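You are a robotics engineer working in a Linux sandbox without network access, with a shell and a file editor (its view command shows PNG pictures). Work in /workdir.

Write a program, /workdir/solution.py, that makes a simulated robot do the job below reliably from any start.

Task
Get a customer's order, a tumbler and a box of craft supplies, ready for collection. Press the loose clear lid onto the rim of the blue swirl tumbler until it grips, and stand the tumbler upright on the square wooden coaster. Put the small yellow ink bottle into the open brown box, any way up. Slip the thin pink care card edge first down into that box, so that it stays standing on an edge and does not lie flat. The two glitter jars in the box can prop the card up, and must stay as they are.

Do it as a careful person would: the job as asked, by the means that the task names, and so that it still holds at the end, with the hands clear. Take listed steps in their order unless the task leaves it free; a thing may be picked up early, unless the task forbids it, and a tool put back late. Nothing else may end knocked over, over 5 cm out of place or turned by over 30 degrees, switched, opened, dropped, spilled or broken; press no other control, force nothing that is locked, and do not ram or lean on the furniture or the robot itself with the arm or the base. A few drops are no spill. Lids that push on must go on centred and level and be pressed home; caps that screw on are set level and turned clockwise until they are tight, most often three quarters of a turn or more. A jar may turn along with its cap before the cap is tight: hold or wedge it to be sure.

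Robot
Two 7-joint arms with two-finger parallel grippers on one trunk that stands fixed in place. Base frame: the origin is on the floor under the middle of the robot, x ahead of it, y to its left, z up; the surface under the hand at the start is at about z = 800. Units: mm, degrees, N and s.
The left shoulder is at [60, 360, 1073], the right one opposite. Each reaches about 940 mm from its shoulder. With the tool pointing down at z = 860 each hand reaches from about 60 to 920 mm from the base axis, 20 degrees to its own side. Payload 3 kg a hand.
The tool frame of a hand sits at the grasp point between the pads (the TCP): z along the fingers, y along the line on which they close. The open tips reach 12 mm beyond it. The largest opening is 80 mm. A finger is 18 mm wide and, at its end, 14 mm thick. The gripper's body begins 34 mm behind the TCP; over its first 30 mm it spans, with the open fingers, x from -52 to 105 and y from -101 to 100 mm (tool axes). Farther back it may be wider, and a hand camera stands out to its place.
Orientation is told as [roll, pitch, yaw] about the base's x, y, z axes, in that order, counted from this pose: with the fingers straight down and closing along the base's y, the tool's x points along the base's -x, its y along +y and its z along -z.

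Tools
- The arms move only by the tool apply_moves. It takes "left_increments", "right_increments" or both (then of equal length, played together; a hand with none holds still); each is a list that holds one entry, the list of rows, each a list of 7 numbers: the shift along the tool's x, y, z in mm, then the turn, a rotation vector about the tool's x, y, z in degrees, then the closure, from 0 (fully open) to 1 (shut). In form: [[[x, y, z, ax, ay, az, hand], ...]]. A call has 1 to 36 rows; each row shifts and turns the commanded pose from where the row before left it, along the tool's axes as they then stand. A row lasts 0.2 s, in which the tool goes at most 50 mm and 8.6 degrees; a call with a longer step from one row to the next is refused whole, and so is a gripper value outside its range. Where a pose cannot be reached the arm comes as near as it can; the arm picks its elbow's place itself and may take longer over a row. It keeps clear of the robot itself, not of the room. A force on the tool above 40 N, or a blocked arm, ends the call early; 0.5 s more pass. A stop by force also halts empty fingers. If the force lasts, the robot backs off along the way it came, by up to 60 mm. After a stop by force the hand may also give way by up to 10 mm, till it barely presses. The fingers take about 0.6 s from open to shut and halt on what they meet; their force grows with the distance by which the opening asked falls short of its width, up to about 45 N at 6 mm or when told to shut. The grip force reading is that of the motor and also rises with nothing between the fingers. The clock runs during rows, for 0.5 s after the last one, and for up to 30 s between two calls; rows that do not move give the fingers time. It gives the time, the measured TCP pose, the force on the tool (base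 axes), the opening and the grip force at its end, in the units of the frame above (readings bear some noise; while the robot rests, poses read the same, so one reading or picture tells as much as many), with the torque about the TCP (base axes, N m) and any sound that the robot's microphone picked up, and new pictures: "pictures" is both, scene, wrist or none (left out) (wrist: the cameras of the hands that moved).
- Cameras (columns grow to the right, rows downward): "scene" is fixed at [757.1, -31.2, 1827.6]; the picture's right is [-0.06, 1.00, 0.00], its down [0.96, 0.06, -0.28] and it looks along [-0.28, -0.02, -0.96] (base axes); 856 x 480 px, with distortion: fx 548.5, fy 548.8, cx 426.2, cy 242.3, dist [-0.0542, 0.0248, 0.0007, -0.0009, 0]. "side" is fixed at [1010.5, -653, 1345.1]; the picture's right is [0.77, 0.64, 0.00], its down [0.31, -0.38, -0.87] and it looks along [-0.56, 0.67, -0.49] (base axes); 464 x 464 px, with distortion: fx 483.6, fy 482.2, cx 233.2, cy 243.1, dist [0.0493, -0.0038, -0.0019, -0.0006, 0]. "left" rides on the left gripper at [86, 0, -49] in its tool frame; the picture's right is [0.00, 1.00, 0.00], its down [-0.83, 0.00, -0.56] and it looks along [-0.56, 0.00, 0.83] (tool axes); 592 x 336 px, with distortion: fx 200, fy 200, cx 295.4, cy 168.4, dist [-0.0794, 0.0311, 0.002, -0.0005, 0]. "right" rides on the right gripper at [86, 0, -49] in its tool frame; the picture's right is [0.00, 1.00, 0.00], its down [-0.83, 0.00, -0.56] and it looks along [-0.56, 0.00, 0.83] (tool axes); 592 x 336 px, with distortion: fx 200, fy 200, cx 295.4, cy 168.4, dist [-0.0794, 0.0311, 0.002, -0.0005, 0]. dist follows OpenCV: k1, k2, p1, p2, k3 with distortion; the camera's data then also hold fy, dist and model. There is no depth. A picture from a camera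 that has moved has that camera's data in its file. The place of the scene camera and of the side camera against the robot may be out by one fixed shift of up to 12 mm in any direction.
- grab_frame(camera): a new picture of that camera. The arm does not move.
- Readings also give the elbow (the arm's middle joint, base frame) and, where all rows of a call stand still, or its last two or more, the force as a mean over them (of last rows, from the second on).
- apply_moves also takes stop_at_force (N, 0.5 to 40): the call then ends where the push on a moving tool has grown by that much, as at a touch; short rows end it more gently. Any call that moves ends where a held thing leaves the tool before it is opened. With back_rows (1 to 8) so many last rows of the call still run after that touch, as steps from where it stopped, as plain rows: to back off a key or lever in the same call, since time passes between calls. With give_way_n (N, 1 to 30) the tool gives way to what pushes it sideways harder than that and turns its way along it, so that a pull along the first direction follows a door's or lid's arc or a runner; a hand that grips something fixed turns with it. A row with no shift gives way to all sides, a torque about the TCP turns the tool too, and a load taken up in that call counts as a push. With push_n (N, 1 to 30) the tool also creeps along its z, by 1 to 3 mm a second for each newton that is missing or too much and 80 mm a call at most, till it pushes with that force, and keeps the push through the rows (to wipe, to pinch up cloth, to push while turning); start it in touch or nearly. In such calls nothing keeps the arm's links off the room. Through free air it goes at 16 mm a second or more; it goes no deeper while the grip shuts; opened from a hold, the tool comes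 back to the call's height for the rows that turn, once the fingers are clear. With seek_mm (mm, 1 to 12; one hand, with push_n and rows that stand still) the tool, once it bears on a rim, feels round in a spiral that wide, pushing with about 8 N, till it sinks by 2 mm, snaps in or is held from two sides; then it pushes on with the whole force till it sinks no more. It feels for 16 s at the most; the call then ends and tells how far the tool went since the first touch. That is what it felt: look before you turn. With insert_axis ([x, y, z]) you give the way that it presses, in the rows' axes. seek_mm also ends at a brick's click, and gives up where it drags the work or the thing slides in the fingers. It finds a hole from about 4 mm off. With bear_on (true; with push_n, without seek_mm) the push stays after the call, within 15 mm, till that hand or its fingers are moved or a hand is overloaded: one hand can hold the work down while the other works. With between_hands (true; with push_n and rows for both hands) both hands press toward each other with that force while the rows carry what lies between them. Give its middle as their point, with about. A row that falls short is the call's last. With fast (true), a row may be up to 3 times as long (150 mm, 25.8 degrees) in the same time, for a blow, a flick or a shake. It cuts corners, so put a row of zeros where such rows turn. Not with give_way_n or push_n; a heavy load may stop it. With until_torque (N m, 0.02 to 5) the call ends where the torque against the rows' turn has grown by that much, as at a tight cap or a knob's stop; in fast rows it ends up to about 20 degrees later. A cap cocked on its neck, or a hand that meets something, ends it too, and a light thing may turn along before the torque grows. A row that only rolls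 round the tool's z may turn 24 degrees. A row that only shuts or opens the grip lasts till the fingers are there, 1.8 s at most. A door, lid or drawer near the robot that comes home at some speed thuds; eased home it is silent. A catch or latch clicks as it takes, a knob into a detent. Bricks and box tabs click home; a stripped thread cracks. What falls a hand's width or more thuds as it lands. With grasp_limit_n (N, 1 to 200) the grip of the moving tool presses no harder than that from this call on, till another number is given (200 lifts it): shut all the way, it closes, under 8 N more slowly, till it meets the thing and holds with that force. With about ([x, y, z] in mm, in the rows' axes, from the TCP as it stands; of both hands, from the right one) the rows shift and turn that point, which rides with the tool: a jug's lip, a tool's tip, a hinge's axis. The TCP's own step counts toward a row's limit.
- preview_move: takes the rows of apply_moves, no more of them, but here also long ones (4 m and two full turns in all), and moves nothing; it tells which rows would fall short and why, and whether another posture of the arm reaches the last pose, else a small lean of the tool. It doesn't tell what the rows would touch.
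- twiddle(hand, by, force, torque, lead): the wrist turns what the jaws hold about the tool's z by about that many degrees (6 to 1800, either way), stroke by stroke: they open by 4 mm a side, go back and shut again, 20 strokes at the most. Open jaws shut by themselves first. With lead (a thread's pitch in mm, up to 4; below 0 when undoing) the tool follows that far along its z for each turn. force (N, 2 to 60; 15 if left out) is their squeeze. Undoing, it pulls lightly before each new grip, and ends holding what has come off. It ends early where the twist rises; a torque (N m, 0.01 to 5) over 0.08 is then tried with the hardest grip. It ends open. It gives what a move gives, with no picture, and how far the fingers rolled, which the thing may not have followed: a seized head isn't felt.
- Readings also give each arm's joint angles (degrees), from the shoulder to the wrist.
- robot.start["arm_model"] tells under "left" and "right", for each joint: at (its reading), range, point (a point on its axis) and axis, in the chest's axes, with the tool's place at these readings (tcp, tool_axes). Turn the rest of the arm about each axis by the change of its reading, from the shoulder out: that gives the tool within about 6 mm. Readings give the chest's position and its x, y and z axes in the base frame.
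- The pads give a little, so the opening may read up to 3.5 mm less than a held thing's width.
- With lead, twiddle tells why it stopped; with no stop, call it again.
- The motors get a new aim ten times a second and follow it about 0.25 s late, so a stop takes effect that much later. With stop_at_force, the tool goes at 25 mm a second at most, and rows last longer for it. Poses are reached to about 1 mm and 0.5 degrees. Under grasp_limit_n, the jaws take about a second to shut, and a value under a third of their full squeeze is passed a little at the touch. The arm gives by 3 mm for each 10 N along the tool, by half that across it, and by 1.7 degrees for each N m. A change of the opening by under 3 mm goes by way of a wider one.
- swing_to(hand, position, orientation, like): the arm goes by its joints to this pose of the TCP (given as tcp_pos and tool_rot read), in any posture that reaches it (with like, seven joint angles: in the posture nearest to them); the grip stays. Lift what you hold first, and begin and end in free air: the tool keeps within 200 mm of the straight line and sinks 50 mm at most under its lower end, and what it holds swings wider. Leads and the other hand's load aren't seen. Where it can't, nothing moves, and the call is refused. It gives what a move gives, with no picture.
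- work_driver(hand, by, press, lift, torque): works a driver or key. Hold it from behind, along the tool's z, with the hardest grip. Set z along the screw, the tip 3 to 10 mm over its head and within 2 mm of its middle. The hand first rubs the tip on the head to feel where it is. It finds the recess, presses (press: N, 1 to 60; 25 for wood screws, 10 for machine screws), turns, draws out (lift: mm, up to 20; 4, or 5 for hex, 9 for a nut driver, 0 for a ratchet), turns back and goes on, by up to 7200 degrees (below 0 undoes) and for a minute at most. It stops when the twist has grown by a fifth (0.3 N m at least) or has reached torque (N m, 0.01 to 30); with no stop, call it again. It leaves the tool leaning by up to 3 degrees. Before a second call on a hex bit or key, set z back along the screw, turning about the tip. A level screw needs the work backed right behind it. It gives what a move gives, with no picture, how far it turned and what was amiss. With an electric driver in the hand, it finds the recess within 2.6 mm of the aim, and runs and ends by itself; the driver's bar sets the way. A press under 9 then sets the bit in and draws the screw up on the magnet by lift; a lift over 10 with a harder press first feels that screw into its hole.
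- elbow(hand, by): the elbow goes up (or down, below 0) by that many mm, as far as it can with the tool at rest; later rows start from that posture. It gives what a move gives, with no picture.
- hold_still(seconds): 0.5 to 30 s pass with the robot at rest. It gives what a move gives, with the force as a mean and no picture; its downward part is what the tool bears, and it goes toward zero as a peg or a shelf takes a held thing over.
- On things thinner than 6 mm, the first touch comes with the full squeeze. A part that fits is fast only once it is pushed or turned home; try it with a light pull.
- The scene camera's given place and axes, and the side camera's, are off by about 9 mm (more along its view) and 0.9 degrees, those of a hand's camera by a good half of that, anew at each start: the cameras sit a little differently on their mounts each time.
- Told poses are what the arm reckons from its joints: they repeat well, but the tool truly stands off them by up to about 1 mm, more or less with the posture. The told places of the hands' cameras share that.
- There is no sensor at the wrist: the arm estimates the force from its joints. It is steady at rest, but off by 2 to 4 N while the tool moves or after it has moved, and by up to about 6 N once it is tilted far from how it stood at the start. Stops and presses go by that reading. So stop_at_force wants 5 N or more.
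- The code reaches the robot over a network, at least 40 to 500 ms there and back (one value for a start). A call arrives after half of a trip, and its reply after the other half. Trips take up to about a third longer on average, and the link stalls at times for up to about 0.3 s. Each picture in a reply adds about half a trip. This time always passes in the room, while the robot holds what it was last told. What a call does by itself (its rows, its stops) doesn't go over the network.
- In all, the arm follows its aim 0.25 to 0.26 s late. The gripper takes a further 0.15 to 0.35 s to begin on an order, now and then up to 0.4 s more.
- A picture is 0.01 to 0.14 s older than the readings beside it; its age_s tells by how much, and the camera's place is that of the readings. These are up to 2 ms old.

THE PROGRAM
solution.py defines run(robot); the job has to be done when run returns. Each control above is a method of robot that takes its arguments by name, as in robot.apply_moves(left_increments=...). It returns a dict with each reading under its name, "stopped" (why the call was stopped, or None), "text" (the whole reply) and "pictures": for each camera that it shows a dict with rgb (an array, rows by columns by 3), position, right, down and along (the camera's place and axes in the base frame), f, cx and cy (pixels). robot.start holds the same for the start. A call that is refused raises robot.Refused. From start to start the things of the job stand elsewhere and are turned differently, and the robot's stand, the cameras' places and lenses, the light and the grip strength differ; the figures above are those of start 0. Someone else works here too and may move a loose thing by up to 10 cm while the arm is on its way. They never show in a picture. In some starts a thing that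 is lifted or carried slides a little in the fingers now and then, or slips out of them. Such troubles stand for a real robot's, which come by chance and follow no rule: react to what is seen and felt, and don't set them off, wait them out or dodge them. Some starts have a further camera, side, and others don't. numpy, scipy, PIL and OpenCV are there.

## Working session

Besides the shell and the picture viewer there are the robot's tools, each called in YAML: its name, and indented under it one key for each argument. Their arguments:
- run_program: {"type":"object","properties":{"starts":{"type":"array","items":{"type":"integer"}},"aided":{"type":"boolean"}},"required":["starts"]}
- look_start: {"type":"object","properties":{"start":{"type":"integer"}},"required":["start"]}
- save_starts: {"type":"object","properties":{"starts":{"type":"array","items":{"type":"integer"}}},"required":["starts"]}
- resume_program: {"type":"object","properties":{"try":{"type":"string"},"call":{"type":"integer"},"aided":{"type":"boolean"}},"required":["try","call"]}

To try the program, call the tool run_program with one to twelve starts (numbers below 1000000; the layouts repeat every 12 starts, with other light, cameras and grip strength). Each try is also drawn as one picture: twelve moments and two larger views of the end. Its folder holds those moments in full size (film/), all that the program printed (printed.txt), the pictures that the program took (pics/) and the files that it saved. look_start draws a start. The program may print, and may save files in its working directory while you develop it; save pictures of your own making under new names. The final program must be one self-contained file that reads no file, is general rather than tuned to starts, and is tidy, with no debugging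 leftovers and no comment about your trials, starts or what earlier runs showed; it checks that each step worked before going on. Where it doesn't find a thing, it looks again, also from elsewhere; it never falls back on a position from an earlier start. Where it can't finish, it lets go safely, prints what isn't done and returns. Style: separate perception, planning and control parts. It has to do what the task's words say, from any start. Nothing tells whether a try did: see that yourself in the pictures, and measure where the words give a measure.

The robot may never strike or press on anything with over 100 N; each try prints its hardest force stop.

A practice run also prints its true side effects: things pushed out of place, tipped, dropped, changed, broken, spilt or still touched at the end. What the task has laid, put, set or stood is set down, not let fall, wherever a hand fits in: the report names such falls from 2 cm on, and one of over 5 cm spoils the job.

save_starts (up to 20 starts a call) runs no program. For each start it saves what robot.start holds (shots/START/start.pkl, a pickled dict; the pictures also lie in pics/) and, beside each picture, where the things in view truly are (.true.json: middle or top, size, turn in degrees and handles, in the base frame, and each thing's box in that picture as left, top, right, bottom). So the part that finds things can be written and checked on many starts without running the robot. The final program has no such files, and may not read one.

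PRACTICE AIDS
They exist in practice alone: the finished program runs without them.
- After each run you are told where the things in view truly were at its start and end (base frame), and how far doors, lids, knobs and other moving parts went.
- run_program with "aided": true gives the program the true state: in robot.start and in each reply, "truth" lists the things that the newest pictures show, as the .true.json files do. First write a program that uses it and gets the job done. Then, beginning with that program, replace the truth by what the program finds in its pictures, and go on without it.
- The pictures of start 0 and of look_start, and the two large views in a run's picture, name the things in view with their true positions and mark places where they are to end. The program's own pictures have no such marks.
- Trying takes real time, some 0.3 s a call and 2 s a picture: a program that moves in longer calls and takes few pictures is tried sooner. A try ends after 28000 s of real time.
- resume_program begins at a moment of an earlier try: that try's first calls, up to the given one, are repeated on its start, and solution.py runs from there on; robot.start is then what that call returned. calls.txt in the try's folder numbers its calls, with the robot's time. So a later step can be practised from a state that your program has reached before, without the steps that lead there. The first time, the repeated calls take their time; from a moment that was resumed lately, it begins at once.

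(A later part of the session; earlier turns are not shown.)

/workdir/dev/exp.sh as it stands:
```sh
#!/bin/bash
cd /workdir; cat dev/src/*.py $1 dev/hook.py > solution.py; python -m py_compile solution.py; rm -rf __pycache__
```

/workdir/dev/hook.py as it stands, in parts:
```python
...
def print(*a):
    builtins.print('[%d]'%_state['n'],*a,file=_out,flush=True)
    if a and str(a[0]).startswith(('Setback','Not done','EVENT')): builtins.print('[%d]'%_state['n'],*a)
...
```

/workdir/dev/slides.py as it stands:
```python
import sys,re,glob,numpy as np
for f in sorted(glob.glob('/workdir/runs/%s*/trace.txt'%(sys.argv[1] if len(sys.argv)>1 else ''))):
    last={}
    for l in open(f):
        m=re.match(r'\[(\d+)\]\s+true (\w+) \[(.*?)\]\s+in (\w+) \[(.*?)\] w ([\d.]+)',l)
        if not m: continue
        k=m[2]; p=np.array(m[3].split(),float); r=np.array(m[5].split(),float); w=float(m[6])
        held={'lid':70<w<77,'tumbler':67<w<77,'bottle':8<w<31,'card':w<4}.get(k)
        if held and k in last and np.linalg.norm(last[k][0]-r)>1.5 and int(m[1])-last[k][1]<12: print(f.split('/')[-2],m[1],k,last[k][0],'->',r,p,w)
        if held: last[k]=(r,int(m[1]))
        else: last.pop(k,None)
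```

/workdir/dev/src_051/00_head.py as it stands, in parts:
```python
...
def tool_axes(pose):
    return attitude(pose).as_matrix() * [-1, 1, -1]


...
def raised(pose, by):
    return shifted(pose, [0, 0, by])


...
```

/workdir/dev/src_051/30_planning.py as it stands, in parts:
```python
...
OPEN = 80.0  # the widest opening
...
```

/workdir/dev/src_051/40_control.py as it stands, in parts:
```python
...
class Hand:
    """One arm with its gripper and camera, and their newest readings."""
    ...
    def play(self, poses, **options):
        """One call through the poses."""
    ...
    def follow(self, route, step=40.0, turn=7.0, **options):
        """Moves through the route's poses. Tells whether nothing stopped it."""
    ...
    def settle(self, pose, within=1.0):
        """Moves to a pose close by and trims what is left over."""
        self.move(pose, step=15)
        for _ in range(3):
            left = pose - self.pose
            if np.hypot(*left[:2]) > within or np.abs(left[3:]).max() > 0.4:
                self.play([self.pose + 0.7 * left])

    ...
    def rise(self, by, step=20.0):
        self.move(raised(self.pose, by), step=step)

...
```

resume_program:
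  try: "051_start2004"
  call: 72
  aided: true

```text
start 2004: the program ran to its end; ended at 122 s after 4 calls; force stops 0; side effects: none; picture: runs/055_start2004/film.png
truly, at the start (base frame, mm): blue swirl tumbler middle [591.0, -220.0, 908.0], turned 148.0 degrees; wooden coaster middle [719.0, -238.0, 806.0], turned -3.0 degrees; yellow ink bottle middle [670.0, 240.0, 843.0], turned 0.0 degrees; packing box middle [750.0, 0.0, 844.0], turned -90.0 degrees; care card middle [620.0, -3.0, 801.0], turned -179.0 degrees; gift carton top [750.0, 0.0, 804.0], turned -90.0 degrees; ink bottle cap middle [670.0, 240.0, 873.0], turned 0.0 degrees; ink bottle cap middle [811.0, -351.0, 873.0], turned -71.0 degrees; ink bottle cap middle [815.0, -296.0, 873.0], turned -86.0 degrees; ink bottle cap middle [811.0, -408.0, 873.0], turned -70.0 degrees; lid middle [750.0, 45.0, 887.0], turned -90.0 degrees; ink bottle cap middle [813.0, -469.0, 873.0], turned -89.0 degrees; teal ink bottle middle [811.0, -351.0, 843.0], turned -71.0 degrees; white ink bottle middle [815.0, -296.0, 843.0], turned -86.0 degrees; blue ink bottle middle [811.0, -408.0, 843.0], turned -70.0 degrees; tumbler lid middle [590.0, -100.0, 807.0], turned -90.0 degrees
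truly, at the end (base frame, mm): blue swirl tumbler middle [591.0, -220.0, 908.0], turned 148.0 degrees; wooden coaster middle [719.0, -238.0, 806.0], turned -3.0 degrees; yellow ink bottle middle [670.0, 240.0, 843.0], turned 0.0 degrees; packing box middle [750.0, 0.0, 844.0], turned -90.0 degrees; care card middle [620.0, -3.0, 801.0], turned -179.0 degrees; gift carton top [750.0, 0.0, 804.0], turned -90.0 degrees; lid middle [750.0, -45.0, 887.0], turned -90.0 degrees; tumbler lid middle [558.0, -121.0, 807.0], turned -94.0 degrees; glitter jar middle [750.0, -45.0, 847.0], turned -90.0 degrees; lid middle [750.0, 45.0, 887.0], turned -90.0 degrees; glitter jar middle [750.0, 45.0, 847.0], turned -90.0 degrees; ink bottle cap middle [815.0, -296.0, 873.0], turned -86.0 degrees; white ink bottle middle [815.0, -296.0, 843.0], turned -86.0 degrees; ink bottle cap middle [811.0, -351.0, 873.0], turned -71.0 degrees; ink bottle cap middle [670.0, 240.0, 873.0], turned 0.0 degrees; black tumbler middle [950.0, -15.0, 895.0], turned 90.0 degrees
[0] EVENT None stopped in row 7 (right hand): the held thing left the tool; the commanded pose is now the measured one
[0] EVENT left [417.9, 449.3, 1202.9] [0.3, 0.2, 0.1] 80.0 0.1 [-0.6, 0.1, 0.8]
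[0] EVENT right [586.8, -99.7, 1040.1] [-0.1, 10.2, 135.0] 0.0 17.3 [2.7, 0.7, 1.3]
[0] EVENT stopped in row 7 (right hand): the held thing left the tool; the commanded pose is now the measured one None {'tumbler': array([ 591., -220.,  908.,  148.,    0.]), 'box': array([750.,   0., 844., -90.,   0.]), 'lid': array([ 558., -121.,  807.,  -94.,    0.])}
[4] EVENT left [418.7, 449.3, 1202.3] [0.3, 0.3, 0.1] 80.0 0.1 [-0.7, -0.6, 1.4]
[4] EVENT right [587.2, -99.6, 1038.2] [0.0, 10.1, 135.0] 0.0 17.3 [1.7, 0.3, -0.5]
[4] EVENT None None {'tumbler': array([ 591., -220.,  908.,  148.,    0.]), 'box': array([750.,   0., 844., -90.,   0.]), 'lid': array([ 558., -121.,  807.,  -94.,    0.])}
```

```bash
cd /workdir && cat > dev/e7.py <<'EOF'

def run(robot):
    r=robot.start
    side='right' if r['right_width']<78 else 'left'
    hand=Hand(robot,side,[]); hand.opening=0.0
    print('EVENT',hand.pose,hand.width,r[side+'_grip_force'],_true['lid'])
    for i in range(3):
        hand.follow([raised(hand.pose,240)],step=40)
        print('EVENT',hand.pose,hand.width,hand.stopped,_true['lid'])
        if hand.width<50: break
        hand.follow([raised(hand.pose,-240)],step=40)
        print('EVENT',hand.pose,hand.width,hand.stopped,_true['lid'])
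EOF
dev/exp.sh dev/e7.py
```

```text
(no output)
```

resume_program:
  try: "051_start2004"
  call: 71
  aided: true

```text
start 2004: the program ran to its end; ended at 120 s after 1 calls; force stops 0; side effects: none; picture: runs/056_start2004/film.png
truly, at the start (base frame, mm): blue swirl tumbler middle [591.0, -220.0, 908.0], turned 148.0 degrees; wooden coaster middle [719.0, -238.0, 806.0], turned -3.0 degrees; yellow ink bottle middle [670.0, 240.0, 843.0], turned 0.0 degrees; packing box middle [750.0, 0.0, 844.0], turned -90.0 degrees; care card middle [620.0, -3.0, 801.0], turned -179.0 degrees; gift carton top [750.0, 0.0, 804.0], turned -90.0 degrees; ink bottle cap middle [670.0, 240.0, 873.0], turned 0.0 degrees; ink bottle cap middle [811.0, -351.0, 873.0], turned -71.0 degrees; ink bottle cap middle [815.0, -296.0, 873.0], turned -86.0 degrees; ink bottle cap middle [811.0, -408.0, 873.0], turned -70.0 degrees; lid middle [750.0, 45.0, 887.0], turned -90.0 degrees; ink bottle cap middle [813.0, -469.0, 873.0], turned -89.0 degrees; teal ink bottle middle [811.0, -351.0, 843.0], turned -71.0 degrees; white ink bottle middle [815.0, -296.0, 843.0], turned -86.0 degrees; blue ink bottle middle [811.0, -408.0, 843.0], turned -70.0 degrees; tumbler lid middle [590.0, -100.0, 807.0], turned -90.0 degrees
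truly, at the end (base frame, mm): blue swirl tumbler middle [591.0, -220.0, 908.0], turned 148.0 degrees; wooden coaster middle [719.0, -238.0, 806.0], turned -3.0 degrees; yellow ink bottle middle [670.0, 240.0, 843.0], turned 0.0 degrees; packing box middle [750.0, 0.0, 844.0], turned -90.0 degrees; care card middle [620.0, -3.0, 801.0], turned -179.0 degrees; gift carton top [750.0, 0.0, 804.0], turned -90.0 degrees; lid middle [750.0, -45.0, 887.0], turned -90.0 degrees; tumbler lid middle [592.0, -118.0, 807.0], turned -122.0 degrees; lid middle [750.0, 45.0, 887.0], turned -90.0 degrees; glitter jar middle [750.0, -45.0, 847.0], turned -90.0 degrees; glitter jar middle [750.0, 45.0, 847.0], turned -90.0 degrees; ink bottle cap middle [815.0, -296.0, 873.0], turned -86.0 degrees; white ink bottle middle [815.0, -296.0, 843.0], turned -86.0 degrees; ink bottle cap middle [811.0, -351.0, 873.0], turned -71.0 degrees; ink bottle cap middle [670.0, 240.0, 873.0], turned 0.0 degrees; black tumbler middle [950.0, -15.0, 895.0], turned 90.0 degrees
[0] EVENT [ 588.8 -100.2  840.1    0.2   10.   135.1] 73.6 25.1 [ 590. -101.  829.  -90.    0.]
[1] EVENT None stopped in row 6 (right hand): the held thing left the tool; the commanded pose is now the measured one
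[1] EVENT [ 586.6  -99.1 1053.5   -0.3   10.4  135. ] 0.0 stopped in row 6 (right hand): the held thing left the tool; the commanded pose is now the measured one [ 592. -118.  807. -122.    0.]
```

```bash
cd /workdir && cat > dev/e7.py <<'EOF'

def run(robot):
    r=robot.start
    side='right' if r['right_width']<78 else 'left'
    hand=Hand(robot,side,[]); hand.opening=0.0
    def tell():
        t=[t for t in robot.last.get('truth',[]) if t['name']=='tumbler lid']
        print('EVENT',robot.last['time_s'],hand.pose,hand.width,robot.last[side+'_grip_force'],hand.stopped,_true['lid'],(_true['lid'][:3]-hand.pose[:3])@tool_axes(hand.pose))
    tell()
    for i in range(8):
        hand.follow([raised(hand.pose,30)],step=15,pictures='wrist')
        tell()
        if hand.width<50: break
EOF
dev/exp.sh dev/e7.py
```

```text
(no output)
```

resume_program:
  try: "051_start2004"
  call: 71
  aided: true

```text
start 2004: the program ran to its end; ended at 128 s after 8 calls; force stops 0; side effects: done tumbler/cap is still touched; picture: runs/057_start2004/film.png
truly, at the start (base frame, mm): blue swirl tumbler middle [591.0, -220.0, 908.0], turned 148.0 degrees; wooden coaster middle [719.0, -238.0, 806.0], turned -3.0 degrees; yellow ink bottle middle [670.0, 240.0, 843.0], turned 0.0 degrees; packing box middle [750.0, 0.0, 844.0], turned -90.0 degrees; care card middle [620.0, -3.0, 801.0], turned -179.0 degrees; gift carton top [750.0, 0.0, 804.0], turned -90.0 degrees; ink bottle cap middle [670.0, 240.0, 873.0], turned 0.0 degrees; ink bottle cap middle [811.0, -351.0, 873.0], turned -71.0 degrees; ink bottle cap middle [815.0, -296.0, 873.0], turned -86.0 degrees; ink bottle cap middle [811.0, -408.0, 873.0], turned -70.0 degrees; lid middle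 [750.0, 45.0, 887.0], turned -90.0 degrees; ink bottle cap middle [813.0, -469.0, 873.0], turned -89.0 degrees; teal ink bottle middle [811.0, -351.0, 843.0], turned -71.0 degrees; white ink bottle middle [815.0, -296.0, 843.0], turned -86.0 degrees; blue ink bottle middle [811.0, -408.0, 843.0], turned -70.0 degrees; tumbler lid middle [590.0, -100.0, 807.0], turned -90.0 degrees
truly, at the end (base frame, mm): blue swirl tumbler middle [591.0, -220.0, 908.0], turned 148.0 degrees; wooden coaster middle [719.0, -238.0, 806.0], turned -3.0 degrees; yellow ink bottle middle [670.0, 240.0, 843.0], turned 0.0 degrees; packing box middle [750.0, 0.0, 844.0], turned -90.0 degrees; care card middle [620.0, -3.0, 801.0], turned -179.0 degrees; gift carton top [750.0, 0.0, 804.0], turned -90.0 degrees; tumbler lid middle [591.0, -102.0, 1061.0], turned -96.0 degrees; lid middle [750.0, -45.0, 887.0], turned -90.0 degrees; lid middle [750.0, 45.0, 887.0], turned -90.0 degrees; glitter jar middle [750.0, -45.0, 847.0], turned -90.0 degrees; glitter jar middle [750.0, 45.0, 847.0], turned -90.0 degrees; ink bottle cap middle [815.0, -296.0, 873.0], turned -86.0 degrees; white ink bottle middle [815.0, -296.0, 843.0], turned -86.0 degrees; ink bottle cap middle [811.0, -351.0, 873.0], turned -71.0 degrees; ink bottle cap middle [670.0, 240.0, 873.0], turned 0.0 degrees; black tumbler middle [950.0, -15.0, 895.0], turned 90.0 degrees
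[0] EVENT 117.9 [ 588.8 -100.2  840.1    0.2   10.   135.1] 73.6 25.1 None [ 590. -101.  829.  -90.    0.] [-0.5 -0.3 11.2]
[1] EVENT 119.7 [588.2 -99.8 870.2   0.1  10.  135.1] 72.2 24.7 None [ 592. -103.  852.  -96.    1.] [ 1.7 -0.4 18.8]
[2] EVENT 120.9 [ 587.9 -100.1  900.     0.2   10.   135.1] 72.2 24.5 None [ 592. -103.  881.  -96.    3.] [ 1.6 -0.9 19.6]
[3] EVENT 122.1 [588.7 -99.9 929.6   0.2  10.  135. ] 72.2 24.7 None [ 592. -102.  910.  -96.    4.] [ 0.4 -0.9 20. ]
[4] EVENT 123.3 [588.  -99.6 960.3   0.1  10.  135.1] 72.2 24.7 None [ 591. -102.  941.  -96.    3.] [ 0.4 -0.5 19.7]
[5] EVENT 124.4 [587.9 -99.8 989.9   0.1  10.  135.1] 72.2 24.8 None [ 592. -102.  971.  -96.    4.] [ 1.1 -1.4 19.4]
[6] EVENT 125.6 [ 587.6  -99.7 1019.4    0.1    9.9  135.1] 72.2 24.0 None [ 591. -102. 1000.  -96.    4.] [ 0.6 -0.8 19.8]
[7] EVENT 127.0 [ 588.3  -99.8 1050.1    0.1    9.9  135.1] 72.2 24.4 None [ 592. -102. 1031.  -96.    4.] [ 0.8 -1.1 19.5]
[8] EVENT 128.2 [ 587.6  -99.6 1080.1    0.1    9.9  135.1] 72.2 24.2 None [ 591. -102. 1061.  -96.    4.] [ 0.8 -0.7 19.5]
```

```bash
cd /workdir && python dev/slides.py 0 2>&1 | grep -v "^02[678]" | awk '{print}' | cut -c1-200 | tail -70
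```

```text
016_start25 11 tumbler [ -2.7   0.6 123.4] -> [ -7.    1.8 129.3] [528.  62. 909.  29.   2.] 73.5
018_start25 18 tumbler [ -2.9  -0.3 123.8] -> [ -0.   -0.2 124.4] [526.  62. 908.  29.   0.] 73.2
018_start25 26 tumbler [ -0.   -0.2 124.4] -> [ -0.9   0.7 123.3] [526.  61. 909.  29.   1.] 73.2
018_start25 44 tumbler [ -2.3   1.  123.4] -> [ -0.5   0.7 123.5] [527.  61. 909.  29.   1.] 72.3
018_start25 50 tumbler [ -0.5   0.7 123.5] -> [ -1.   -0.8 125.1] [525.  63. 908.  29.   0.] 72.3
018_start25 56 tumbler [ -1.   -0.8 125.1] -> [ -1.6  -1.5 123.8] [524.  62. 909.  29.   1.] 72.3
019_start28 44 lid [-0.7  0.7 12.1] -> [-0.6 -0.5 13.3] [ 539. -324. 1019.  -96.    0.] 73.2
022_start34 102 bottle [ 0.4 -0.6 20.6] -> [ 1.7  0.3 21.5] [695. 148. 987. 180.   1.] 21.4
022_start39 150 card [ 0.2  1.4 50.4] -> [ 1.7  0.8 48.9] [ 526.  137. 1001.   25.   89.] 1.8
023_start34 129 bottle [ 0.4  0.1 21.4] -> [-1.  -0.6 21.7] [700. 144. 957. -74.   1.] 21.4
023_start36 121 lid [-1.2 -0.1 13.2] -> [-1.7 -0.2 14.7] [ 591. -102.  830.  -97.    2.] 72.3
023_start36 148 lid [-1.4  0.3 13. ] -> [-0.5 -0.5 14.5] [ 613. -231. 1092.  -97.    2.] 72.3
023_start36 246 bottle [-1.7 -0.3 21.1] -> [-0.6 -0.4 35.1] [ 707.    0. 1005.   90.   19.] 20.8
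023_start38 386 card [ 1.1  1.6 49.5] -> [ 1.7  0.2 49.3] [ 524.  212. 1001.  160.   89.] 1.6
025_start25 110 tumbler [-59.9  47.3 -40.2] -> [  4.4 -29.9 -88. ] [ 943. -270.  933.   -8.    0.] 71.1
025_start25 110 lid [  6.6 -14.7  20. ] -> [-9.9 -4.2 17. ] [ 943. -271. 1042. -134.    0.] 71.1
025_start25 113 tumbler [  4.4 -29.9 -88. ] -> [ -1.2 -19.1 -90.7] [ 943. -271.  921.   -8.    1.] 71.7
025_start41 233 card [-0.9 -0.3 49.5] -> [-0.3  0.7 48.4] [667.  57. 883.   4.  83.] 1.8
025_start50 66 lid [ 0.3  0.2 12.7] -> [ 1.7 -0.1 13.4] [ 488. -403. 1050.  -80.   13.] 72.5
025_start50 70 lid [ 1.2 -0.3 12.3] -> [ 4.2 -0.8 15.6] [ 491. -403. 1018.  -77.    0.] 72.1
025_start50 384 card [ 1.1 -0.2 49.1] -> [ 1.1  1.3 48.9] [524. 208. 991. 155.  89.] 1.8
033_start50 32 bottle [22.2  0.1 15.1] -> [22.7  0.6 11.7] [617. 238. 814. -46.  92.] 20.1
036_start66 430 bottle [-23.8 -31.2   9.4] -> [-21.9 -28.3  -1.4] [526. 175. 816. -80.  91.] 30.0
036_start67 245 card [ 1.6 -0.3 48.7] -> [ 2.   0.2 50.4] [573. 263. 990. -56.  89.] 1.8
036_start68 228 card [-0.1  0.6 49.1] -> [ 0.1  0.3 50.6] [525. 251. 989.   2.  89.] 2.2
036_start72 514 bottle [-3.2 -0.6 21.4] -> [-1.1  0.3 20.9] [748.  98. 963. 104.   1.] 21.4
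036_start73 113 tumbler [-14.8  -4.9 -85.4] -> [-68.4 -46.5 -26.1] [ 942. -273.  948.   -8.    0.] 71.6
036_start73 113 lid [-6.9  8.1 23.6] -> [10.4 15.1 17.1] [ 942. -274. 1057. -126.    0.] 71.6
036_start73 116 tumbler [-68.4 -46.5 -26.1] -> [-30.9 -27.9 -76.4] [ 941. -273.  920.   -8.    0.] 71.6
036_start73 116 lid [10.4 15.1 17.1] -> [-2.9 11.  22.6] [ 941. -273. 1030. -126.    0.] 71.6
036_start73 249 card [ 0.9  1.9 49.9] -> [ 3.   1.2 49.2] [ 473.  224.  991. -144.   89.] 1.6
036_start75 205 card [ 1.3  0.3 48. ] -> [ 1.6 -0.8 49.3] [524. 137. 990.  17.  90.] 1.9
041_start72 150 bottle [-2.4  0.7 20.8] -> [-0.3 -0.2 21. ] [751.  94. 963. 180.   0.] 21.6
041_start72 252 card [-1.3  1.3 47. ] -> [-1.9 -1.  47.8] [ 576. -135.  992. -126.   89.] 1.6
041_start72 253 card [-1.9 -1.  47.8] -> [-3.  -0.  47.4] [ 702.    0.  987. -171.   83.] 1.6
042_start100 65 lid [-0.2 -1.2 12.7] -> [ 0.6 -1.1 14.4] [ 532. -324. 1051. -104.   13.] 72.5
042_start102 115 lid [ -1.4   0.1 -17.7] -> [-0.7  0.4 -2.8] [ 498. -284. 1041.  -92.    3.] 74.2
042_start105 105 lid [  3.1   0.  -18. ] -> [ 2.3  0.3 12.2] [ 559. -328. 1028. -103.    0.] 72.3
042_start105 106 lid [ 2.3  0.3 12.2] -> [ 2.4  0.2 14.1] [ 476. -193. 1023. -103.    2.] 72.0
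042_start105 143 tumbler [ 2.6  1.9 90.5] -> [-36.1  -9.6 108.2] [ 515. -204.  932.  150.   15.] 72.0
042_start108 106 tumbler [ 1.3  1.2 91.5] -> [ 3.4  0.3 92.4] [ 716. -239.  947.  153.    0.] 71.8
042_start108 106 lid [ -0.3  -0.6 -17.5] -> [  3.   -0.5 -16.6] [ 716. -240. 1056.  -85.    0.] 71.8
042_start108 256 card [-0.4 -1.5 48.9] -> [ 0.   0.1 47.3] [ 575. -138.  992. -101.   90.] 1.7
042_start109 153 tumbler [-83.2 -18.1   5.6] -> [ -2.2 -14.5 -84.8] [ 938. -273.  948.   -8.    0.] 71.6
042_start109 153 lid [23.1  5.8  9.6] -> [-7.1 -4.2 24.6] [ 938. -272. 1058. -128.    0.] 71.6
042_start109 156 tumbler [ -2.2 -14.5 -84.8] -> [-25.6  21.4 -79.2] [ 939. -273.  920.   -8.    0.] 71.6
042_start109 156 lid [-7.1 -4.2 24.6] -> [ -2.4 -10.8  23.4] [ 938. -273. 1030. -128.    0.] 71.6
042_start111 174 bottle [-1.5  0.  38.5] -> [-2.6 -0.1 41.4] [699.  42. 943.  -1.   1.] 11.7
043_start105 2 lid [ 2.4  0.  12.1] -> [ 2.1  0.7 14.8] [ 418. -449. 1185. -103.    2.] 72.0
043_start105 3 lid [ 2.1  0.7 14.8] -> [ 3.1 -0.3 12.8] [ 417. -450. 1187. -103.    2.] 72.0
049_start121 113 tumbler [-82.9 -24.9   2.5] -> [-76.1  40.1 -12.9] [ 939. -270.  945.   -8.    0.] 71.5
049_start121 113 lid [20.8  7.9 10.6] -> [ 16.  -13.6  14. ] [ 939. -270. 1055. -126.    0.] 71.5
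049_start121 116 tumbler [-76.1  40.1 -12.9] -> [-80.4 -33.6  -3.5] [ 940. -270.  920.   -8.    0.] 71.5
049_start121 116 lid [ 16.  -13.6  14. ] -> [18.7 11.5 12.3] [ 939. -270. 1030. -126.    0.] 71.5
049_start123 74 tumbler [  1.2  -1.7 127.1] -> [  2.9  -1.3 127. ] [ 548. -287.  909.   21.    1.] 73.6
049_start128 73 lid [-1.3 -0.7 12.4] -> [-1.7  0.3 13.5] [ 526. -210. 1052.  -89.   13.] 73.4
050_start120 62 bottle [17.5  1.2 21. ] -> [18.7  0.3 20.5] [696. 271. 868. -24.   6.] 20.9
052_start2007 71 tumbler [2.100e+00 1.000e-01 1.232e+02] -> [  0.6   1.5 123.8] [ 546. -286.  908.   21.    0.] 73.6
052_start2010 445 card [-1.3  1.  49.8] -> [-0.3  1.8 48.8] [ 550.  257. 1001. -159.   89.] 1.9
052_start2012 235 card [ 1.   1.8 49.8] -> [ 1.5 -0.1 49.9] [ 549.  263. 1000.   -8.   89.] 1.7
```

```bash
cd /workdir && cat > dev/e7.py <<'EOF'

def run(robot):
    r=robot.start
    side='right' if r['right_width']<78 else 'left'
    hand=Hand(robot,side,[]); hand.opening=0.0
    def tell():
        print('EVENT',robot.last['time_s'],hand.pose,hand.width,robot.last[side+'_grip_force'],hand.stopped,_true['lid'],(_true['lid'][:3]-hand.pose[:3])@tool_axes(hand.pose))
    tell()
    for by,step in ((240,20),(-240,20),(240,30),(-240,30),(240,40),(-240,40)):
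        hand.follow([raised(hand.pose,by)],step=step)
        tell()
        if hand.width<50: break
EOF
dev/exp.sh dev/e7.py
```

```text
(no output)
```

resume_program:
  try: "051_start2004"
  call: 71
  aided: true

```text
start 2004: the program ran to its end; ended at 120 s after 1 calls; force stops 0; side effects: none; picture: runs/058_start2004/film.png
truly, at the start (base frame, mm): blue swirl tumbler middle [591.0, -220.0, 908.0], turned 148.0 degrees; wooden coaster middle [719.0, -238.0, 806.0], turned -3.0 degrees; yellow ink bottle middle [670.0, 240.0, 843.0], turned 0.0 degrees; packing box middle [750.0, 0.0, 844.0], turned -90.0 degrees; care card middle [620.0, -3.0, 801.0], turned -179.0 degrees; gift carton top [750.0, 0.0, 804.0], turned -90.0 degrees; ink bottle cap middle [670.0, 240.0, 873.0], turned 0.0 degrees; ink bottle cap middle [811.0, -351.0, 873.0], turned -71.0 degrees; ink bottle cap middle [815.0, -296.0, 873.0], turned -86.0 degrees; ink bottle cap middle [811.0, -408.0, 873.0], turned -70.0 degrees; lid middle [750.0, 45.0, 887.0], turned -90.0 degrees; ink bottle cap middle [813.0, -469.0, 873.0], turned -89.0 degrees; teal ink bottle middle [811.0, -351.0, 843.0], turned -71.0 degrees; white ink bottle middle [815.0, -296.0, 843.0], turned -86.0 degrees; blue ink bottle middle [811.0, -408.0, 843.0], turned -70.0 degrees; tumbler lid middle [590.0, -100.0, 807.0], turned -90.0 degrees
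truly, at the end (base frame, mm): blue swirl tumbler middle [591.0, -220.0, 908.0], turned 148.0 degrees; wooden coaster middle [719.0, -238.0, 806.0], turned -3.0 degrees; yellow ink bottle middle [670.0, 240.0, 843.0], turned 0.0 degrees; packing box middle [750.0, 0.0, 844.0], turned -90.0 degrees; care card middle [620.0, -3.0, 801.0], turned -179.0 degrees; gift carton top [750.0, 0.0, 804.0], turned -90.0 degrees; tumbler lid middle [586.0, -102.0, 807.0], turned -91.0 degrees; lid middle [750.0, -45.0, 887.0], turned -90.0 degrees; glitter jar middle [750.0, -45.0, 847.0], turned -90.0 degrees; lid middle [750.0, 45.0, 887.0], turned -90.0 degrees; glitter jar middle [750.0, 45.0, 847.0], turned -90.0 degrees; ink bottle cap middle [815.0, -296.0, 873.0], turned -86.0 degrees; white ink bottle middle [815.0, -296.0, 843.0], turned -86.0 degrees; ink bottle cap middle [811.0, -351.0, 873.0], turned -71.0 degrees; teal ink bottle middle [811.0, -351.0, 843.0], turned -71.0 degrees; ink bottle cap middle [670.0, 240.0, 873.0], turned 0.0 degrees
[0] EVENT 117.9 [ 588.8 -100.2  840.1    0.2   10.   135.1] 73.6 25.1 None [ 590. -101.  829.  -90.    0.] [-0.5 -0.3 11.2]
[1] EVENT None stopped in row 7 (right hand): the held thing left the tool; the commanded pose is now the measured one
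[1] EVENT 119.9 [ 588.5 -100.2  947.1   -0.3   10.2  134.7] 0.0 16.7 stopped in row 7 (right hand): the held thing left the tool; the commanded pose is now the measured one [ 586. -102.  807.  -91.    0.] [-25.3   3.8 137.8]
```

```bash
cd /workdir && grep -h -E "seat|press height|pressed" runs/049_start12[0-9]/trace.txt | cut -c1-120 | head -60; cat > dev/e7.py <<'EOF'

def run(robot):
    r=robot.start
    side='right'
    hand=Hand(robot,side,[]); hand.opening=OPEN
    def tell():
        print('EVENT',robot.last['time_s'],hand.pose,hand.width,robot.last[side+'_grip_force'],hand.stopped,_true['lid'],(_true['lid'][:3]-hand.pose[:3])@tool_axes(hand.pose))
    tell()
    hand.settle(raised(hand.pose,-3),within=0.4)
    tell()
    hand.opening=0.0
    hand.play([hand.pose],grasp_limit_n=200); hand.play([hand.pose]*2); tell()
    hand.rise(20,step=10); tell()
    for by,step in ((240,40),(-240,40),(240,40),(-240,40),(240,40),(-240,40)):
        hand.follow([raised(hand.pose,by)],step=step)
        tell()
        if hand.width<50: break
EOF
dev/exp.sh dev/e7.py
```

```text
[76] seat [-0.1  0.2 -0.6  0.  -0.4 -0.3]
[78] seated [ 0.4  0.1 -1.9 -0.1  0.3 -0.3] []
[84] press height 0.2999999999999545 ['snap']
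[85] pressed [-0.5  1.4 16.4] ['snap']
[80] seat [-0.5  0.3 -0.1 -0.1  0.1  0.1]
[82] seated [ 0.1 -0.3 -1.8 -0.1  0.1  0.1] []
[88] press height 0.6000000000001364 ['snap']
[89] pressed [ 0.7 -2.1 14.2] ['snap']
[74] seat [ 5.9  0.7  4.   0.7 -0.2 -0.1]
[77] seat [6.4 0.3 4.3 0.3 0.1 0.2]
[82] seat [ 6.9 -0.3  4.1  0.3  0.6 -0.1]
[129] seat [ 0.4  0.2 -1.  -0.2  0.1 -0.2]
[131] seated [ 0.  -0.6 -1.8  0.1 -0.1 -0.2] []
[138] press height 0.2999999999999545 ['snap']
[139] pressed [-2.4 -1.5 16.1] ['snap']
[69] seat [ 2.7 -2.4  3.7  0.7 -0.1  0.1]
[74] seat [ 4.3 -2.6  3.6  0.4 -0.6  0.1]
[79] seat [ 5.1 -4.   4.   0.1  1.4  0.4]
[120] seat [ 0.2 -0.3  1.1 -0.2  0.  -0. ]
[123] seated [ 0.6 -0.3 -1.9  0.3  0.1 -0. ] []
[129] press height -0.5 ['snap']
[130] pressed [-1.7 -1.1 14.9] ['snap']
[73] seat [ 0.1 -0.4 -0.4 -0.4  0.1  0. ]
[75] seated [ 0.4  0.4 -2.   0.1  0.2 -0. ] []
[81] press height -0.20000000000004547 []
[82] pressed [-0.8  0.  13.8] ['snap']
[74] seat [ 0.6 -0.7 -0.9 -0.2 -0.2  0.3]
[76] seated [-0.4  0.3 -1.9  0.1  0.2  0.3] []
[82] press height 0.20000000000004547 ['snap']
[83] pressed [-1.2  0.2 15.3] ['snap']
[75] seat [ 0.4  0.1 -0.   0.1  0.2 -0. ]
[77] seated [ 0.4  0.1 -1.1  0.   0.1 -0. ] []
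[83] press height 0.20000000000004547 ['snap']
[84] pressed [-1.9 -1.  14.7] ['snap']
[149] seat [-0.5 -0.5 -1.1  0.1  0.   0.2]
[152] seated [-0.2 -0.3 -1.7  0.1  0.   0.2] []
[158] press height 0.10000000000013642 ['snap']
[159] pressed [-1.6 -0.7 12.8] ['snap']
[77] seat [ 0.1 -0.1 -1.8 -0.3 -0.1  0. ]
[81] seated [ 0.2 -0.4 -2.1  0.2  0.1 -0. ] []
[87] press height 1.1000000000001364 ['snap']
[88] pressed [-1.6  1.7 12.4] ['snap']
[72] seat [ 0.  -0.5 -0.3 -0.  -0.1 -0.2]
[74] seated [ 0.1 -0.  -2.1 -0.  -0.1 -0.2] []
[80] press height 0.40000000000009095 ['snap']
[81] pressed [-0.1 -1.6 13.4] ['snap']
```

resume_program:
  try: "051_start2004"
  call: 68
  aided: true

```text
start 2004: the program ran to its end; ended at 130 s after 10 calls; force stops 0; side effects: done tumbler/cap is still touched; picture: runs/059_start2004/film.png
truly, at the start (base frame, mm): blue swirl tumbler middle [591.0, -220.0, 908.0], turned 148.0 degrees; wooden coaster middle [719.0, -238.0, 806.0], turned -3.0 degrees; yellow ink bottle middle [670.0, 240.0, 843.0], turned 0.0 degrees; packing box middle [750.0, 0.0, 844.0], turned -90.0 degrees; care card middle [620.0, -3.0, 801.0], turned -179.0 degrees; gift carton top [750.0, 0.0, 804.0], turned -90.0 degrees; ink bottle cap middle [670.0, 240.0, 873.0], turned 0.0 degrees; ink bottle cap middle [811.0, -351.0, 873.0], turned -71.0 degrees; ink bottle cap middle [815.0, -296.0, 873.0], turned -86.0 degrees; ink bottle cap middle [811.0, -408.0, 873.0], turned -70.0 degrees; lid middle [750.0, 45.0, 887.0], turned -90.0 degrees; ink bottle cap middle [813.0, -469.0, 873.0], turned -89.0 degrees; teal ink bottle middle [811.0, -351.0, 843.0], turned -71.0 degrees; white ink bottle middle [815.0, -296.0, 843.0],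 turned -86.0 degrees; blue ink bottle middle [811.0, -408.0, 843.0], turned -70.0 degrees; tumbler lid middle [590.0, -100.0, 807.0], turned -90.0 degrees
truly, at the end (base frame, mm): blue swirl tumbler middle [591.0, -220.0, 908.0], turned 148.0 degrees; wooden coaster middle [719.0, -238.0, 806.0], turned -3.0 degrees; yellow ink bottle middle [670.0, 240.0, 843.0], turned 0.0 degrees; packing box middle [750.0, 0.0, 844.0], turned -90.0 degrees; care card middle [620.0, -3.0, 801.0], turned -179.0 degrees; gift carton top [750.0, 0.0, 804.0], turned -90.0 degrees; tumbler lid middle [590.0, -102.0, 821.0], turned -91.0 degrees; glitter jar middle [750.0, -45.0, 847.0], turned -90.0 degrees; lid middle [750.0, -45.0, 887.0], turned -90.0 degrees; glitter jar middle [750.0, 45.0, 847.0], turned -90.0 degrees; lid middle [750.0, 45.0, 887.0], turned -90.0 degrees; white ink bottle middle [815.0, -296.0, 843.0], turned -86.0 degrees; ink bottle cap middle [815.0, -296.0, 873.0], turned -86.0 degrees; teal ink bottle middle [811.0, -351.0, 843.0], turned -71.0 degrees; ink bottle cap middle [811.0, -351.0, 873.0], turned -71.0 degrees; ink bottle cap middle [670.0, 240.0, 873.0], turned 0.0 degrees
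[0] EVENT 113.9 [588.4 -99.7 819.5  -0.1   9.8 135.1] 80.0 0.0 None [ 590. -100.  807.  -90.    0.] [-0.8 -0.9 12.5]
[1] EVENT 114.8 [588.5 -99.7 817.4  -0.1   9.8 135.1] 80.0 0.0 None [ 590. -100.  807.  -90.    0.] [-0.5 -0.8 10.5]
[3] EVENT 117.7 [ 588.5 -100.2  817.2    0.2   10.   135.1] 73.6 25.0 None [ 590. -100.  808.  -90.    0.] [-0.7 -1.2  9.2]
[4] EVENT 118.8 [ 588.7 -100.1  836.4    0.3   10.   135. ] 73.6 25.6 None [ 590. -100.  827.  -90.    0.] [-0.8 -1.   9.4]
[5] EVENT 120.9 [ 587.9 -100.5 1077.8   -0.1   10.   134.7] 73.3 24.6 None [ 589. -101. 1061.  -91.    1.] [-1.8 -0.4 16.7]
[6] EVENT 122.7 [ 587.5 -101.3  837.5   -0.2   10.1  134.7] 73.3 24.8 None [ 589. -102.  821.  -91.    1.] [-1.4 -0.5 16.5]
[7] EVENT 124.6 [ 588.3 -101.2 1077.8   -0.1   10.   134.7] 73.3 25.2 None [ 590. -102. 1061.  -91.    1.] [-1.2 -0.6 16.9]
[8] EVENT 126.5 [ 588.  -102.   837.2   -0.1   10.1  134.8] 73.3 25.4 None [ 589. -102.  821.  -91.    1.] [-2.1 -0.7 16.1]
[9] EVENT 128.4 [ 588.5 -101.1 1078.    -0.1   10.   134.7] 73.3 24.8 None [ 590. -101. 1062.  -91.    1.] [-1.8 -1.1 15.9]
[10] EVENT 130.3 [ 588.7 -102.3  837.8   -0.2   10.1  134.8] 73.3 24.8 None [ 590. -102.  822.  -91.    1.] [-2.1 -1.1 15.7]
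```

```bash
cd /workdir && for r in 051_start2012 051_start2004 049_start127; do echo $r; awk '{t=$2; d=t-p; p=t; a[NR]=d; n[NR]=$4} END{for(i=3;i<NR-3;i++) if(a[i]>1.55&&a[i]<2.0&&a[i+1]>0.85&&a[i+1]<1.2&&a[i+2]>0.85&&a[i+2]<1.2&&a[i-1]<1.1&&n[i]=="apply_moves") printf "%d(%.1f %.1f %.1f %.1f) ", i,a[i],a[i+1],a[i+2],a[i+3]; print ""}' runs/$r/calls.txt; done; head -3 runs/053_start2012/calls.txt; cat > dev/e7.py <<'EOF'

def run(robot):
    r=robot.start
    side='right' if r['right_tcp_pos'][2]<r['left_tcp_pos'][2] else 'left'
    hand=Hand(robot,side,[]); hand.opening=OPEN
    def tell():
        print('EVENT',robot.last['time_s'],hand.pose,hand.width,hand.stopped,_true['lid'],(_true['lid'][:3]-hand.pose[:3])@tool_axes(hand.pose))
    hand.settle(raised(hand.pose,-5.5),within=0.4)
    hand.opening=0.0
    hand.play([hand.pose],grasp_limit_n=200); hand.play([hand.pose]*2); tell()
    hand.rise(20,step=10)
    for by,step in ((240,40),(-240,40),(240,40),(-240,40)):
        hand.follow([raised(hand.pose,by)],step=step)
        tell()
        if hand.width<50: break
EOF
dev/exp.sh dev/e7.py
```

```text
051_start2012
66(1.8 1.0 1.1 1.1) 100(1.7 1.1 1.0 0.9) 131(1.8 1.0 1.1 2.4) 178(1.8 1.0 1.1 3.6) 210(1.7 1.0 1.1 2.8) 
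051_start2004
59(1.9 0.9 0.9 0.1) 69(1.8 1.1 1.1 2.0) 100(1.8 1.0 1.1 3.5) 128(1.9 0.9 0.9 0.9) 133(1.8 1.0 1.1 2.0) 167(1.6 1.1 1.1 0.9) 193(1.9 1.1 0.9 0.9) 200(1.8 1.1 1.1 2.9) 214(1.9 0.9 0.9 0.9) 
049_start127
66(1.6 1.0 0.9 3.5) 106(1.7 0.9 1.0 3.9) 141(1.7 0.9 1.0 2.9) 152(1.7 1.1 1.0 0.7) 226(1.8 1.0 0.9 2.4) 
1 1.3 s apply_moves
2 3.2 s apply_moves
3 4.0 s apply_moves
```

resume_program:
  try: "051_start2007"
  call: 62
  aided: true

```text
start 2007: the program ran to its end; ended at 98 s after 8 calls; force stops 0; side effects: done tumbler/cap is still touched; picture: runs/060_start2007/film.png
truly, at the start (base frame, mm): blue swirl tumbler middle [546.0, -286.0, 908.0], turned 21.0 degrees; wooden coaster middle [634.0, -449.0, 806.0], turned -140.0 degrees; yellow ink bottle middle [620.0, 190.0, 843.0], turned 0.0 degrees; packing box middle [700.0, -50.0, 844.0], turned -90.0 degrees; care card middle [505.0, 120.0, 801.0], turned 18.0 degrees; gift carton top [700.0, -50.0, 804.0], turned -90.0 degrees; ink bottle cap middle [620.0, 190.0, 873.0], turned 0.0 degrees; lid middle [700.0, -5.0, 887.0], turned -90.0 degrees
truly, at the end (base frame, mm): blue swirl tumbler middle [546.0, -286.0, 908.0], turned 21.0 degrees; wooden coaster middle [634.0, -449.0, 806.0], turned -140.0 degrees; yellow ink bottle middle [620.0, 190.0, 843.0], turned 0.0 degrees; packing box middle [700.0, -50.0, 844.0], turned -90.0 degrees; care card middle [505.0, 120.0, 801.0], turned 18.0 degrees; gift carton top [700.0, -50.0, 804.0], turned -90.0 degrees; tumbler lid middle [539.0, -148.0, 828.0], turned -98.0 degrees; glitter jar middle [700.0, -95.0, 847.0], turned -90.0 degrees; lid middle [700.0, -95.0, 887.0], turned -90.0 degrees; glitter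 jar middle [700.0, -5.0, 847.0], turned -90.0 degrees; lid middle [700.0, -5.0, 887.0], turned -90.0 degrees; white ink bottle middle [765.0, -346.0, 843.0], turned -86.0 degrees; ink bottle cap middle [765.0, -346.0, 873.0], turned -86.0 degrees; teal ink bottle middle [761.0, -401.0, 843.0], turned -71.0 degrees; ink bottle cap middle [761.0, -401.0, 873.0], turned -71.0 degrees; ink bottle cap middle [620.0, 190.0, 873.0], turned 0.0 degrees
truly, parts that move: turner switch turns from -12 (shut) to 12 (open) degrees: -12 at the start, -12 to -12 on the way, -12 at the end; drive socket turns from 0 (shut) to 360 (open) degrees: 0 at the start, 0 to 0 on the way, 0 at the end
[3] EVENT 90.0 [ 540.5 -151.3  814.6    0.1   -0.   -44.9] 73.6 None [ 540. -150.  808.  -90.    0.] [1.3 0.6 6.6]
[5] EVENT 92.7 [ 539.6 -150.7 1075.     0.1   -0.   -44.9] 73.6 None [ 539. -149. 1068.  -90.    0.] [1.6 0.8 7. ]
[6] EVENT 94.5 [ 540.  -151.2  834.7    0.2    0.   -44.9] 72.5 None [ 539. -149.  828.  -98.    0.] [2.3 0.8 6.7]
[7] EVENT 96.2 [ 540.  -150.9 1074.7    0.1   -0.   -45. ] 72.8 None [ 538. -148. 1068.  -98.    0.] [3.5 0.6 6.7]
[8] EVENT 98.0 [ 540.3 -150.8  834.6    0.2    0.   -44.9] 72.8 None [ 539. -148.  828.  -98.    0.] [2.9 1.  6.6]
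```

resume_program:
  try: "051_start2004"
  call: 132
  aided: true

```text
start 2004: the program ran to its end; ended at 221 s after 8 calls; force stops 0; side effects: done tumbler/cap is still touched; picture: runs/061_start2004/film.png
truly, at the start (base frame, mm): blue swirl tumbler middle [591.0, -220.0, 908.0], turned 148.0 degrees; wooden coaster middle [719.0, -238.0, 806.0], turned -3.0 degrees; yellow ink bottle middle [670.0, 240.0, 843.0], turned 0.0 degrees; packing box middle [750.0, 0.0, 844.0], turned -90.0 degrees; care card middle [620.0, -3.0, 801.0], turned -179.0 degrees; gift carton top [750.0, 0.0, 804.0], turned -90.0 degrees; ink bottle cap middle [670.0, 240.0, 873.0], turned 0.0 degrees; ink bottle cap middle [811.0, -351.0, 873.0], turned -71.0 degrees; ink bottle cap middle [815.0, -296.0, 873.0], turned -86.0 degrees; ink bottle cap middle [811.0, -408.0, 873.0], turned -70.0 degrees; lid middle [750.0, 45.0, 887.0], turned -90.0 degrees; ink bottle cap middle [813.0, -469.0, 873.0], turned -89.0 degrees; teal ink bottle middle [811.0, -351.0, 843.0], turned -71.0 degrees; white ink bottle middle [815.0, -296.0, 843.0], turned -86.0 degrees; blue ink bottle middle [811.0, -408.0, 843.0], turned -70.0 degrees; tumbler lid middle [590.0, -100.0, 807.0], turned -90.0 degrees
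truly, at the end (base frame, mm): blue swirl tumbler middle [591.0, -220.0, 908.0], turned 148.0 degrees; wooden coaster middle [719.0, -238.0, 806.0], turned -3.0 degrees; yellow ink bottle middle [670.0, 240.0, 843.0], turned 0.0 degrees; packing box middle [750.0, 0.0, 844.0], turned -90.0 degrees; care card middle [620.0, -3.0, 801.0], turned -179.0 degrees; gift carton top [750.0, 0.0, 804.0], turned -90.0 degrees; tumbler lid middle [589.0, -99.0, 827.0], turned -87.0 degrees; glitter jar middle [750.0, -45.0, 847.0], turned -90.0 degrees; lid middle [750.0, -45.0, 887.0], turned -90.0 degrees; glitter jar middle [750.0, 45.0, 847.0], turned -90.0 degrees; lid middle [750.0, 45.0, 887.0], turned -90.0 degrees; white ink bottle middle [815.0, -296.0, 843.0], turned -86.0 degrees; ink bottle cap middle [815.0, -296.0, 873.0], turned -86.0 degrees; teal ink bottle middle [811.0, -351.0, 843.0], turned -71.0 degrees; ink bottle cap middle [811.0, -351.0, 873.0], turned -71.0 degrees; ink bottle cap middle [670.0, 240.0, 873.0], turned 0.0 degrees
[3] EVENT 212.7 [590.4 -97.7 815.    0.1  10.4  45.1] 74.2 None [589. -99. 808. -94.   0.] [0.6 0.1 7.2]
[5] EVENT 215.7 [ 589.7  -98.9 1074.7    0.2   10.4   45.1] 74.1 None [ 589. -100. 1067.  -94.    2.] [-0.1 -0.3  7.8]
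[6] EVENT 217.5 [590.7 -97.9 834.7   0.1  10.4  45.1] 73.8 None [590. -99. 826. -91.   2.] [-0.3 -0.3  8.8]
[7] EVENT 219.4 [ 590.1  -98.8 1075.1    0.2   10.4   45.1] 73.3 None [ 589. -100. 1067.  -87.    2.] [ 0.1 -0.1  8.3]
[8] EVENT 221.3 [590.5 -97.8 834.8   0.1  10.4  45.1] 73.3 None [589. -99. 827. -87.   2.] [0.5 0.2 8. ]
```

resume_program:
  try: "049_start127"
  call: 65
  aided: true

```text
start 127: the program ran to its end; ended at 100 s after 8 calls; force stops 0; side effects: done tumbler/cap is still touched; picture: runs/062_start127/film.png
truly, at the start (base frame, mm): blue swirl tumbler middle [592.0, -340.0, 908.0], turned -3.0 degrees; wooden coaster middle [714.0, -461.0, 806.0], turned -164.0 degrees; yellow ink bottle middle [670.0, 190.0, 843.0], turned 0.0 degrees; packing box middle [750.0, -50.0, 844.0], turned -90.0 degrees; care card middle [552.0, 242.0, 801.0], turned -30.0 degrees; ink bottle cap middle [811.0, -401.0, 873.0], turned -71.0 degrees; ink bottle cap middle [815.0, -346.0, 873.0], turned -86.0 degrees; ink bottle cap middle [811.0, -458.0, 873.0], turned -70.0 degrees; ink bottle cap middle [813.0, -519.0, 873.0], turned -89.0 degrees; teal ink bottle middle [811.0, -401.0, 843.0], turned -71.0 degrees
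truly, at the end (base frame, mm): blue swirl tumbler middle [592.0, -340.0, 908.0], turned -3.0 degrees; wooden coaster middle [714.0, -461.0, 806.0], turned -164.0 degrees; yellow ink bottle middle [670.0, 190.0, 843.0], turned 0.0 degrees; packing box middle [750.0, -50.0, 844.0], turned -90.0 degrees; care card middle [552.0, 242.0, 801.0], turned -30.0 degrees; gift carton top [750.0, -50.0, 804.0], turned -90.0 degrees; tumbler lid middle [590.0, -149.0, 827.0], turned -85.0 degrees; glitter jar middle [750.0, -95.0, 847.0], turned -90.0 degrees; lid middle [750.0, -95.0, 887.0], turned -90.0 degrees; glitter jar middle [750.0, -5.0, 847.0], turned -90.0 degrees; lid middle [750.0, -5.0, 887.0], turned -90.0 degrees; white ink bottle middle [815.0, -346.0, 843.0], turned -86.0 degrees; ink bottle cap middle [815.0, -346.0, 873.0], turned -86.0 degrees; teal ink bottle middle [811.0, -401.0, 843.0], turned -71.0 degrees; ink bottle cap middle [811.0, -401.0, 873.0], turned -71.0 degrees; ink bottle cap middle [670.0, 190.0, 873.0], turned 0.0 degrees
truly, parts that move: turner switch turns from -12 (shut) to 12 (open) degrees: -12 at the start, -12 to -12 on the way, -12 at the end; drive socket turns from 0 (shut) to 360 (open) degrees: 0 at the start, 0 to 0 on the way, 0 at the end
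[3] EVENT 91.9 [ 589.6 -149.8  814.8    0.3    0.1   -0.1] 74.1 None [ 590. -150.  808.  -90.    0.] [-0.4 -0.2  6.8]
[5] EVENT 94.6 [ 589.3 -150.3 1074.4    0.3    0.1   -0.1] 74.1 None [ 590. -151. 1067.  -90.    0.] [-0.7 -0.7  7.4]
[6] EVENT 96.4 [ 589.4 -148.9  834.9    0.3    0.     0. ] 73.9 None [ 590. -149.  827.  -85.    1.] [-0.6 -0.1  7.9]
[7] EVENT 98.3 [ 590.3 -149.8 1075.     0.3    0.1   -0.1] 73.9 None [ 590. -150. 1067.  -85.    1.] [ 0.3 -0.2  8. ]
[8] EVENT 100.1 [ 590.1 -149.3  834.7    0.3    0.    -0.1] 73.9 None [ 590. -149.  827.  -85.    1.] [0.1 0.3 7.7]
```

resume_program:
  try: "051_start2012"
  call: 130
  aided: true

```text
start 2012: the program ran to its end; ended at 213 s after 8 calls; force stops 0; side effects: none; picture: runs/063_start2012/film.png
truly, at the start (base frame, mm): blue swirl tumbler middle [522.0, -212.0, 908.0], turned 38.0 degrees; wooden coaster middle [657.0, -447.0, 806.0], turned -123.0 degrees; yellow ink bottle middle [620.0, 240.0, 843.0], turned 0.0 degrees; packing box middle [700.0, 0.0, 844.0], turned -90.0 degrees; care card middle [513.0, 231.0, 801.0], turned -47.0 degrees; gift carton top [700.0, 0.0, 804.0], turned -90.0 degrees; ink bottle cap middle [620.0, 240.0, 873.0], turned 0.0 degrees; lid middle [700.0, 45.0, 887.0], turned -90.0 degrees; glitter jar middle [700.0, 45.0, 847.0], turned -90.0 degrees; turner switch middle [900.0, 304.0, 941.0], turned to -12.0 degrees (shut -12.0, open 12.0); lid middle [700.0, -45.0, 887.0], turned -90.0 degrees; drive socket middle [900.0, 253.0, 896.0], turned to 0.0 degrees (shut 0.0, open 360.0); glitter jar middle [700.0, -45.0, 847.0], turned -90.0 degrees; mixing cup middle [765.0, 420.0, 833.0], turned -94.0 degrees; turner arm middle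 [900.0, 95.0, 896.0], turned 90.0 degrees; cup turner middle [899.0, 183.0, 869.0], turned -90.0 degrees
truly, at the end (base frame, mm): blue swirl tumbler middle [522.0, -212.0, 908.0], turned 38.0 degrees; wooden coaster middle [657.0, -447.0, 806.0], turned -123.0 degrees; yellow ink bottle middle [620.0, 240.0, 843.0], turned 0.0 degrees; packing box middle [707.0, 3.0, 844.0], turned -91.0 degrees; care card middle [513.0, 231.0, 801.0], turned -47.0 degrees; gift carton top [707.0, 3.0, 804.0], turned -91.0 degrees; lid middle [706.0, -42.0, 887.0], turned -91.0 degrees; tumbler lid middle [541.0, -99.0, 807.0], turned -81.0 degrees; lid middle [708.0, 48.0, 887.0], turned -91.0 degrees; glitter jar middle [706.0, -42.0, 847.0], turned -91.0 degrees; glitter jar middle [708.0, 48.0, 847.0], turned -91.0 degrees; ink bottle cap middle [765.0, -296.0, 873.0], turned -86.0 degrees; white ink bottle middle [765.0, -296.0, 843.0], turned -86.0 degrees; ink bottle cap middle [761.0, -351.0, 873.0], turned -71.0 degrees; ink bottle cap middle [620.0, 240.0, 873.0], turned 0.0 degrees; black tumbler middle [900.0, -15.0, 895.0], turned 90.0 degrees
truly, parts that move: turner switch turns from -12 (shut) to 12 (open) degrees: -12 at the start, -12 to -12 on the way, -12 at the end; drive socket turns from 0 (shut) to 360 (open) degrees: 0 at the start, 0 to 0 on the way, 0 at the end
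[6] EVENT 208.9 [ 539.6  -98.5  815.5   -0.2    0.3 -135. ] 72.7 None [540. -98. 808. -85.   0.] [ 0.6 -0.   7.5]
[8] EVENT thud stopped in row 7 (left hand): the held thing left the tool; the commanded pose is now the measured one
[8] EVENT 213.0 [ 541.1  -97.9 1075.6   -0.4    0.2 -135.3] 8.2 stopped in row 7 (left hand): the held thing left the tool; the commanded pose is now the measured one [541. -99. 807. -81.   0.] [ -1.8   2.6 268.6]
```

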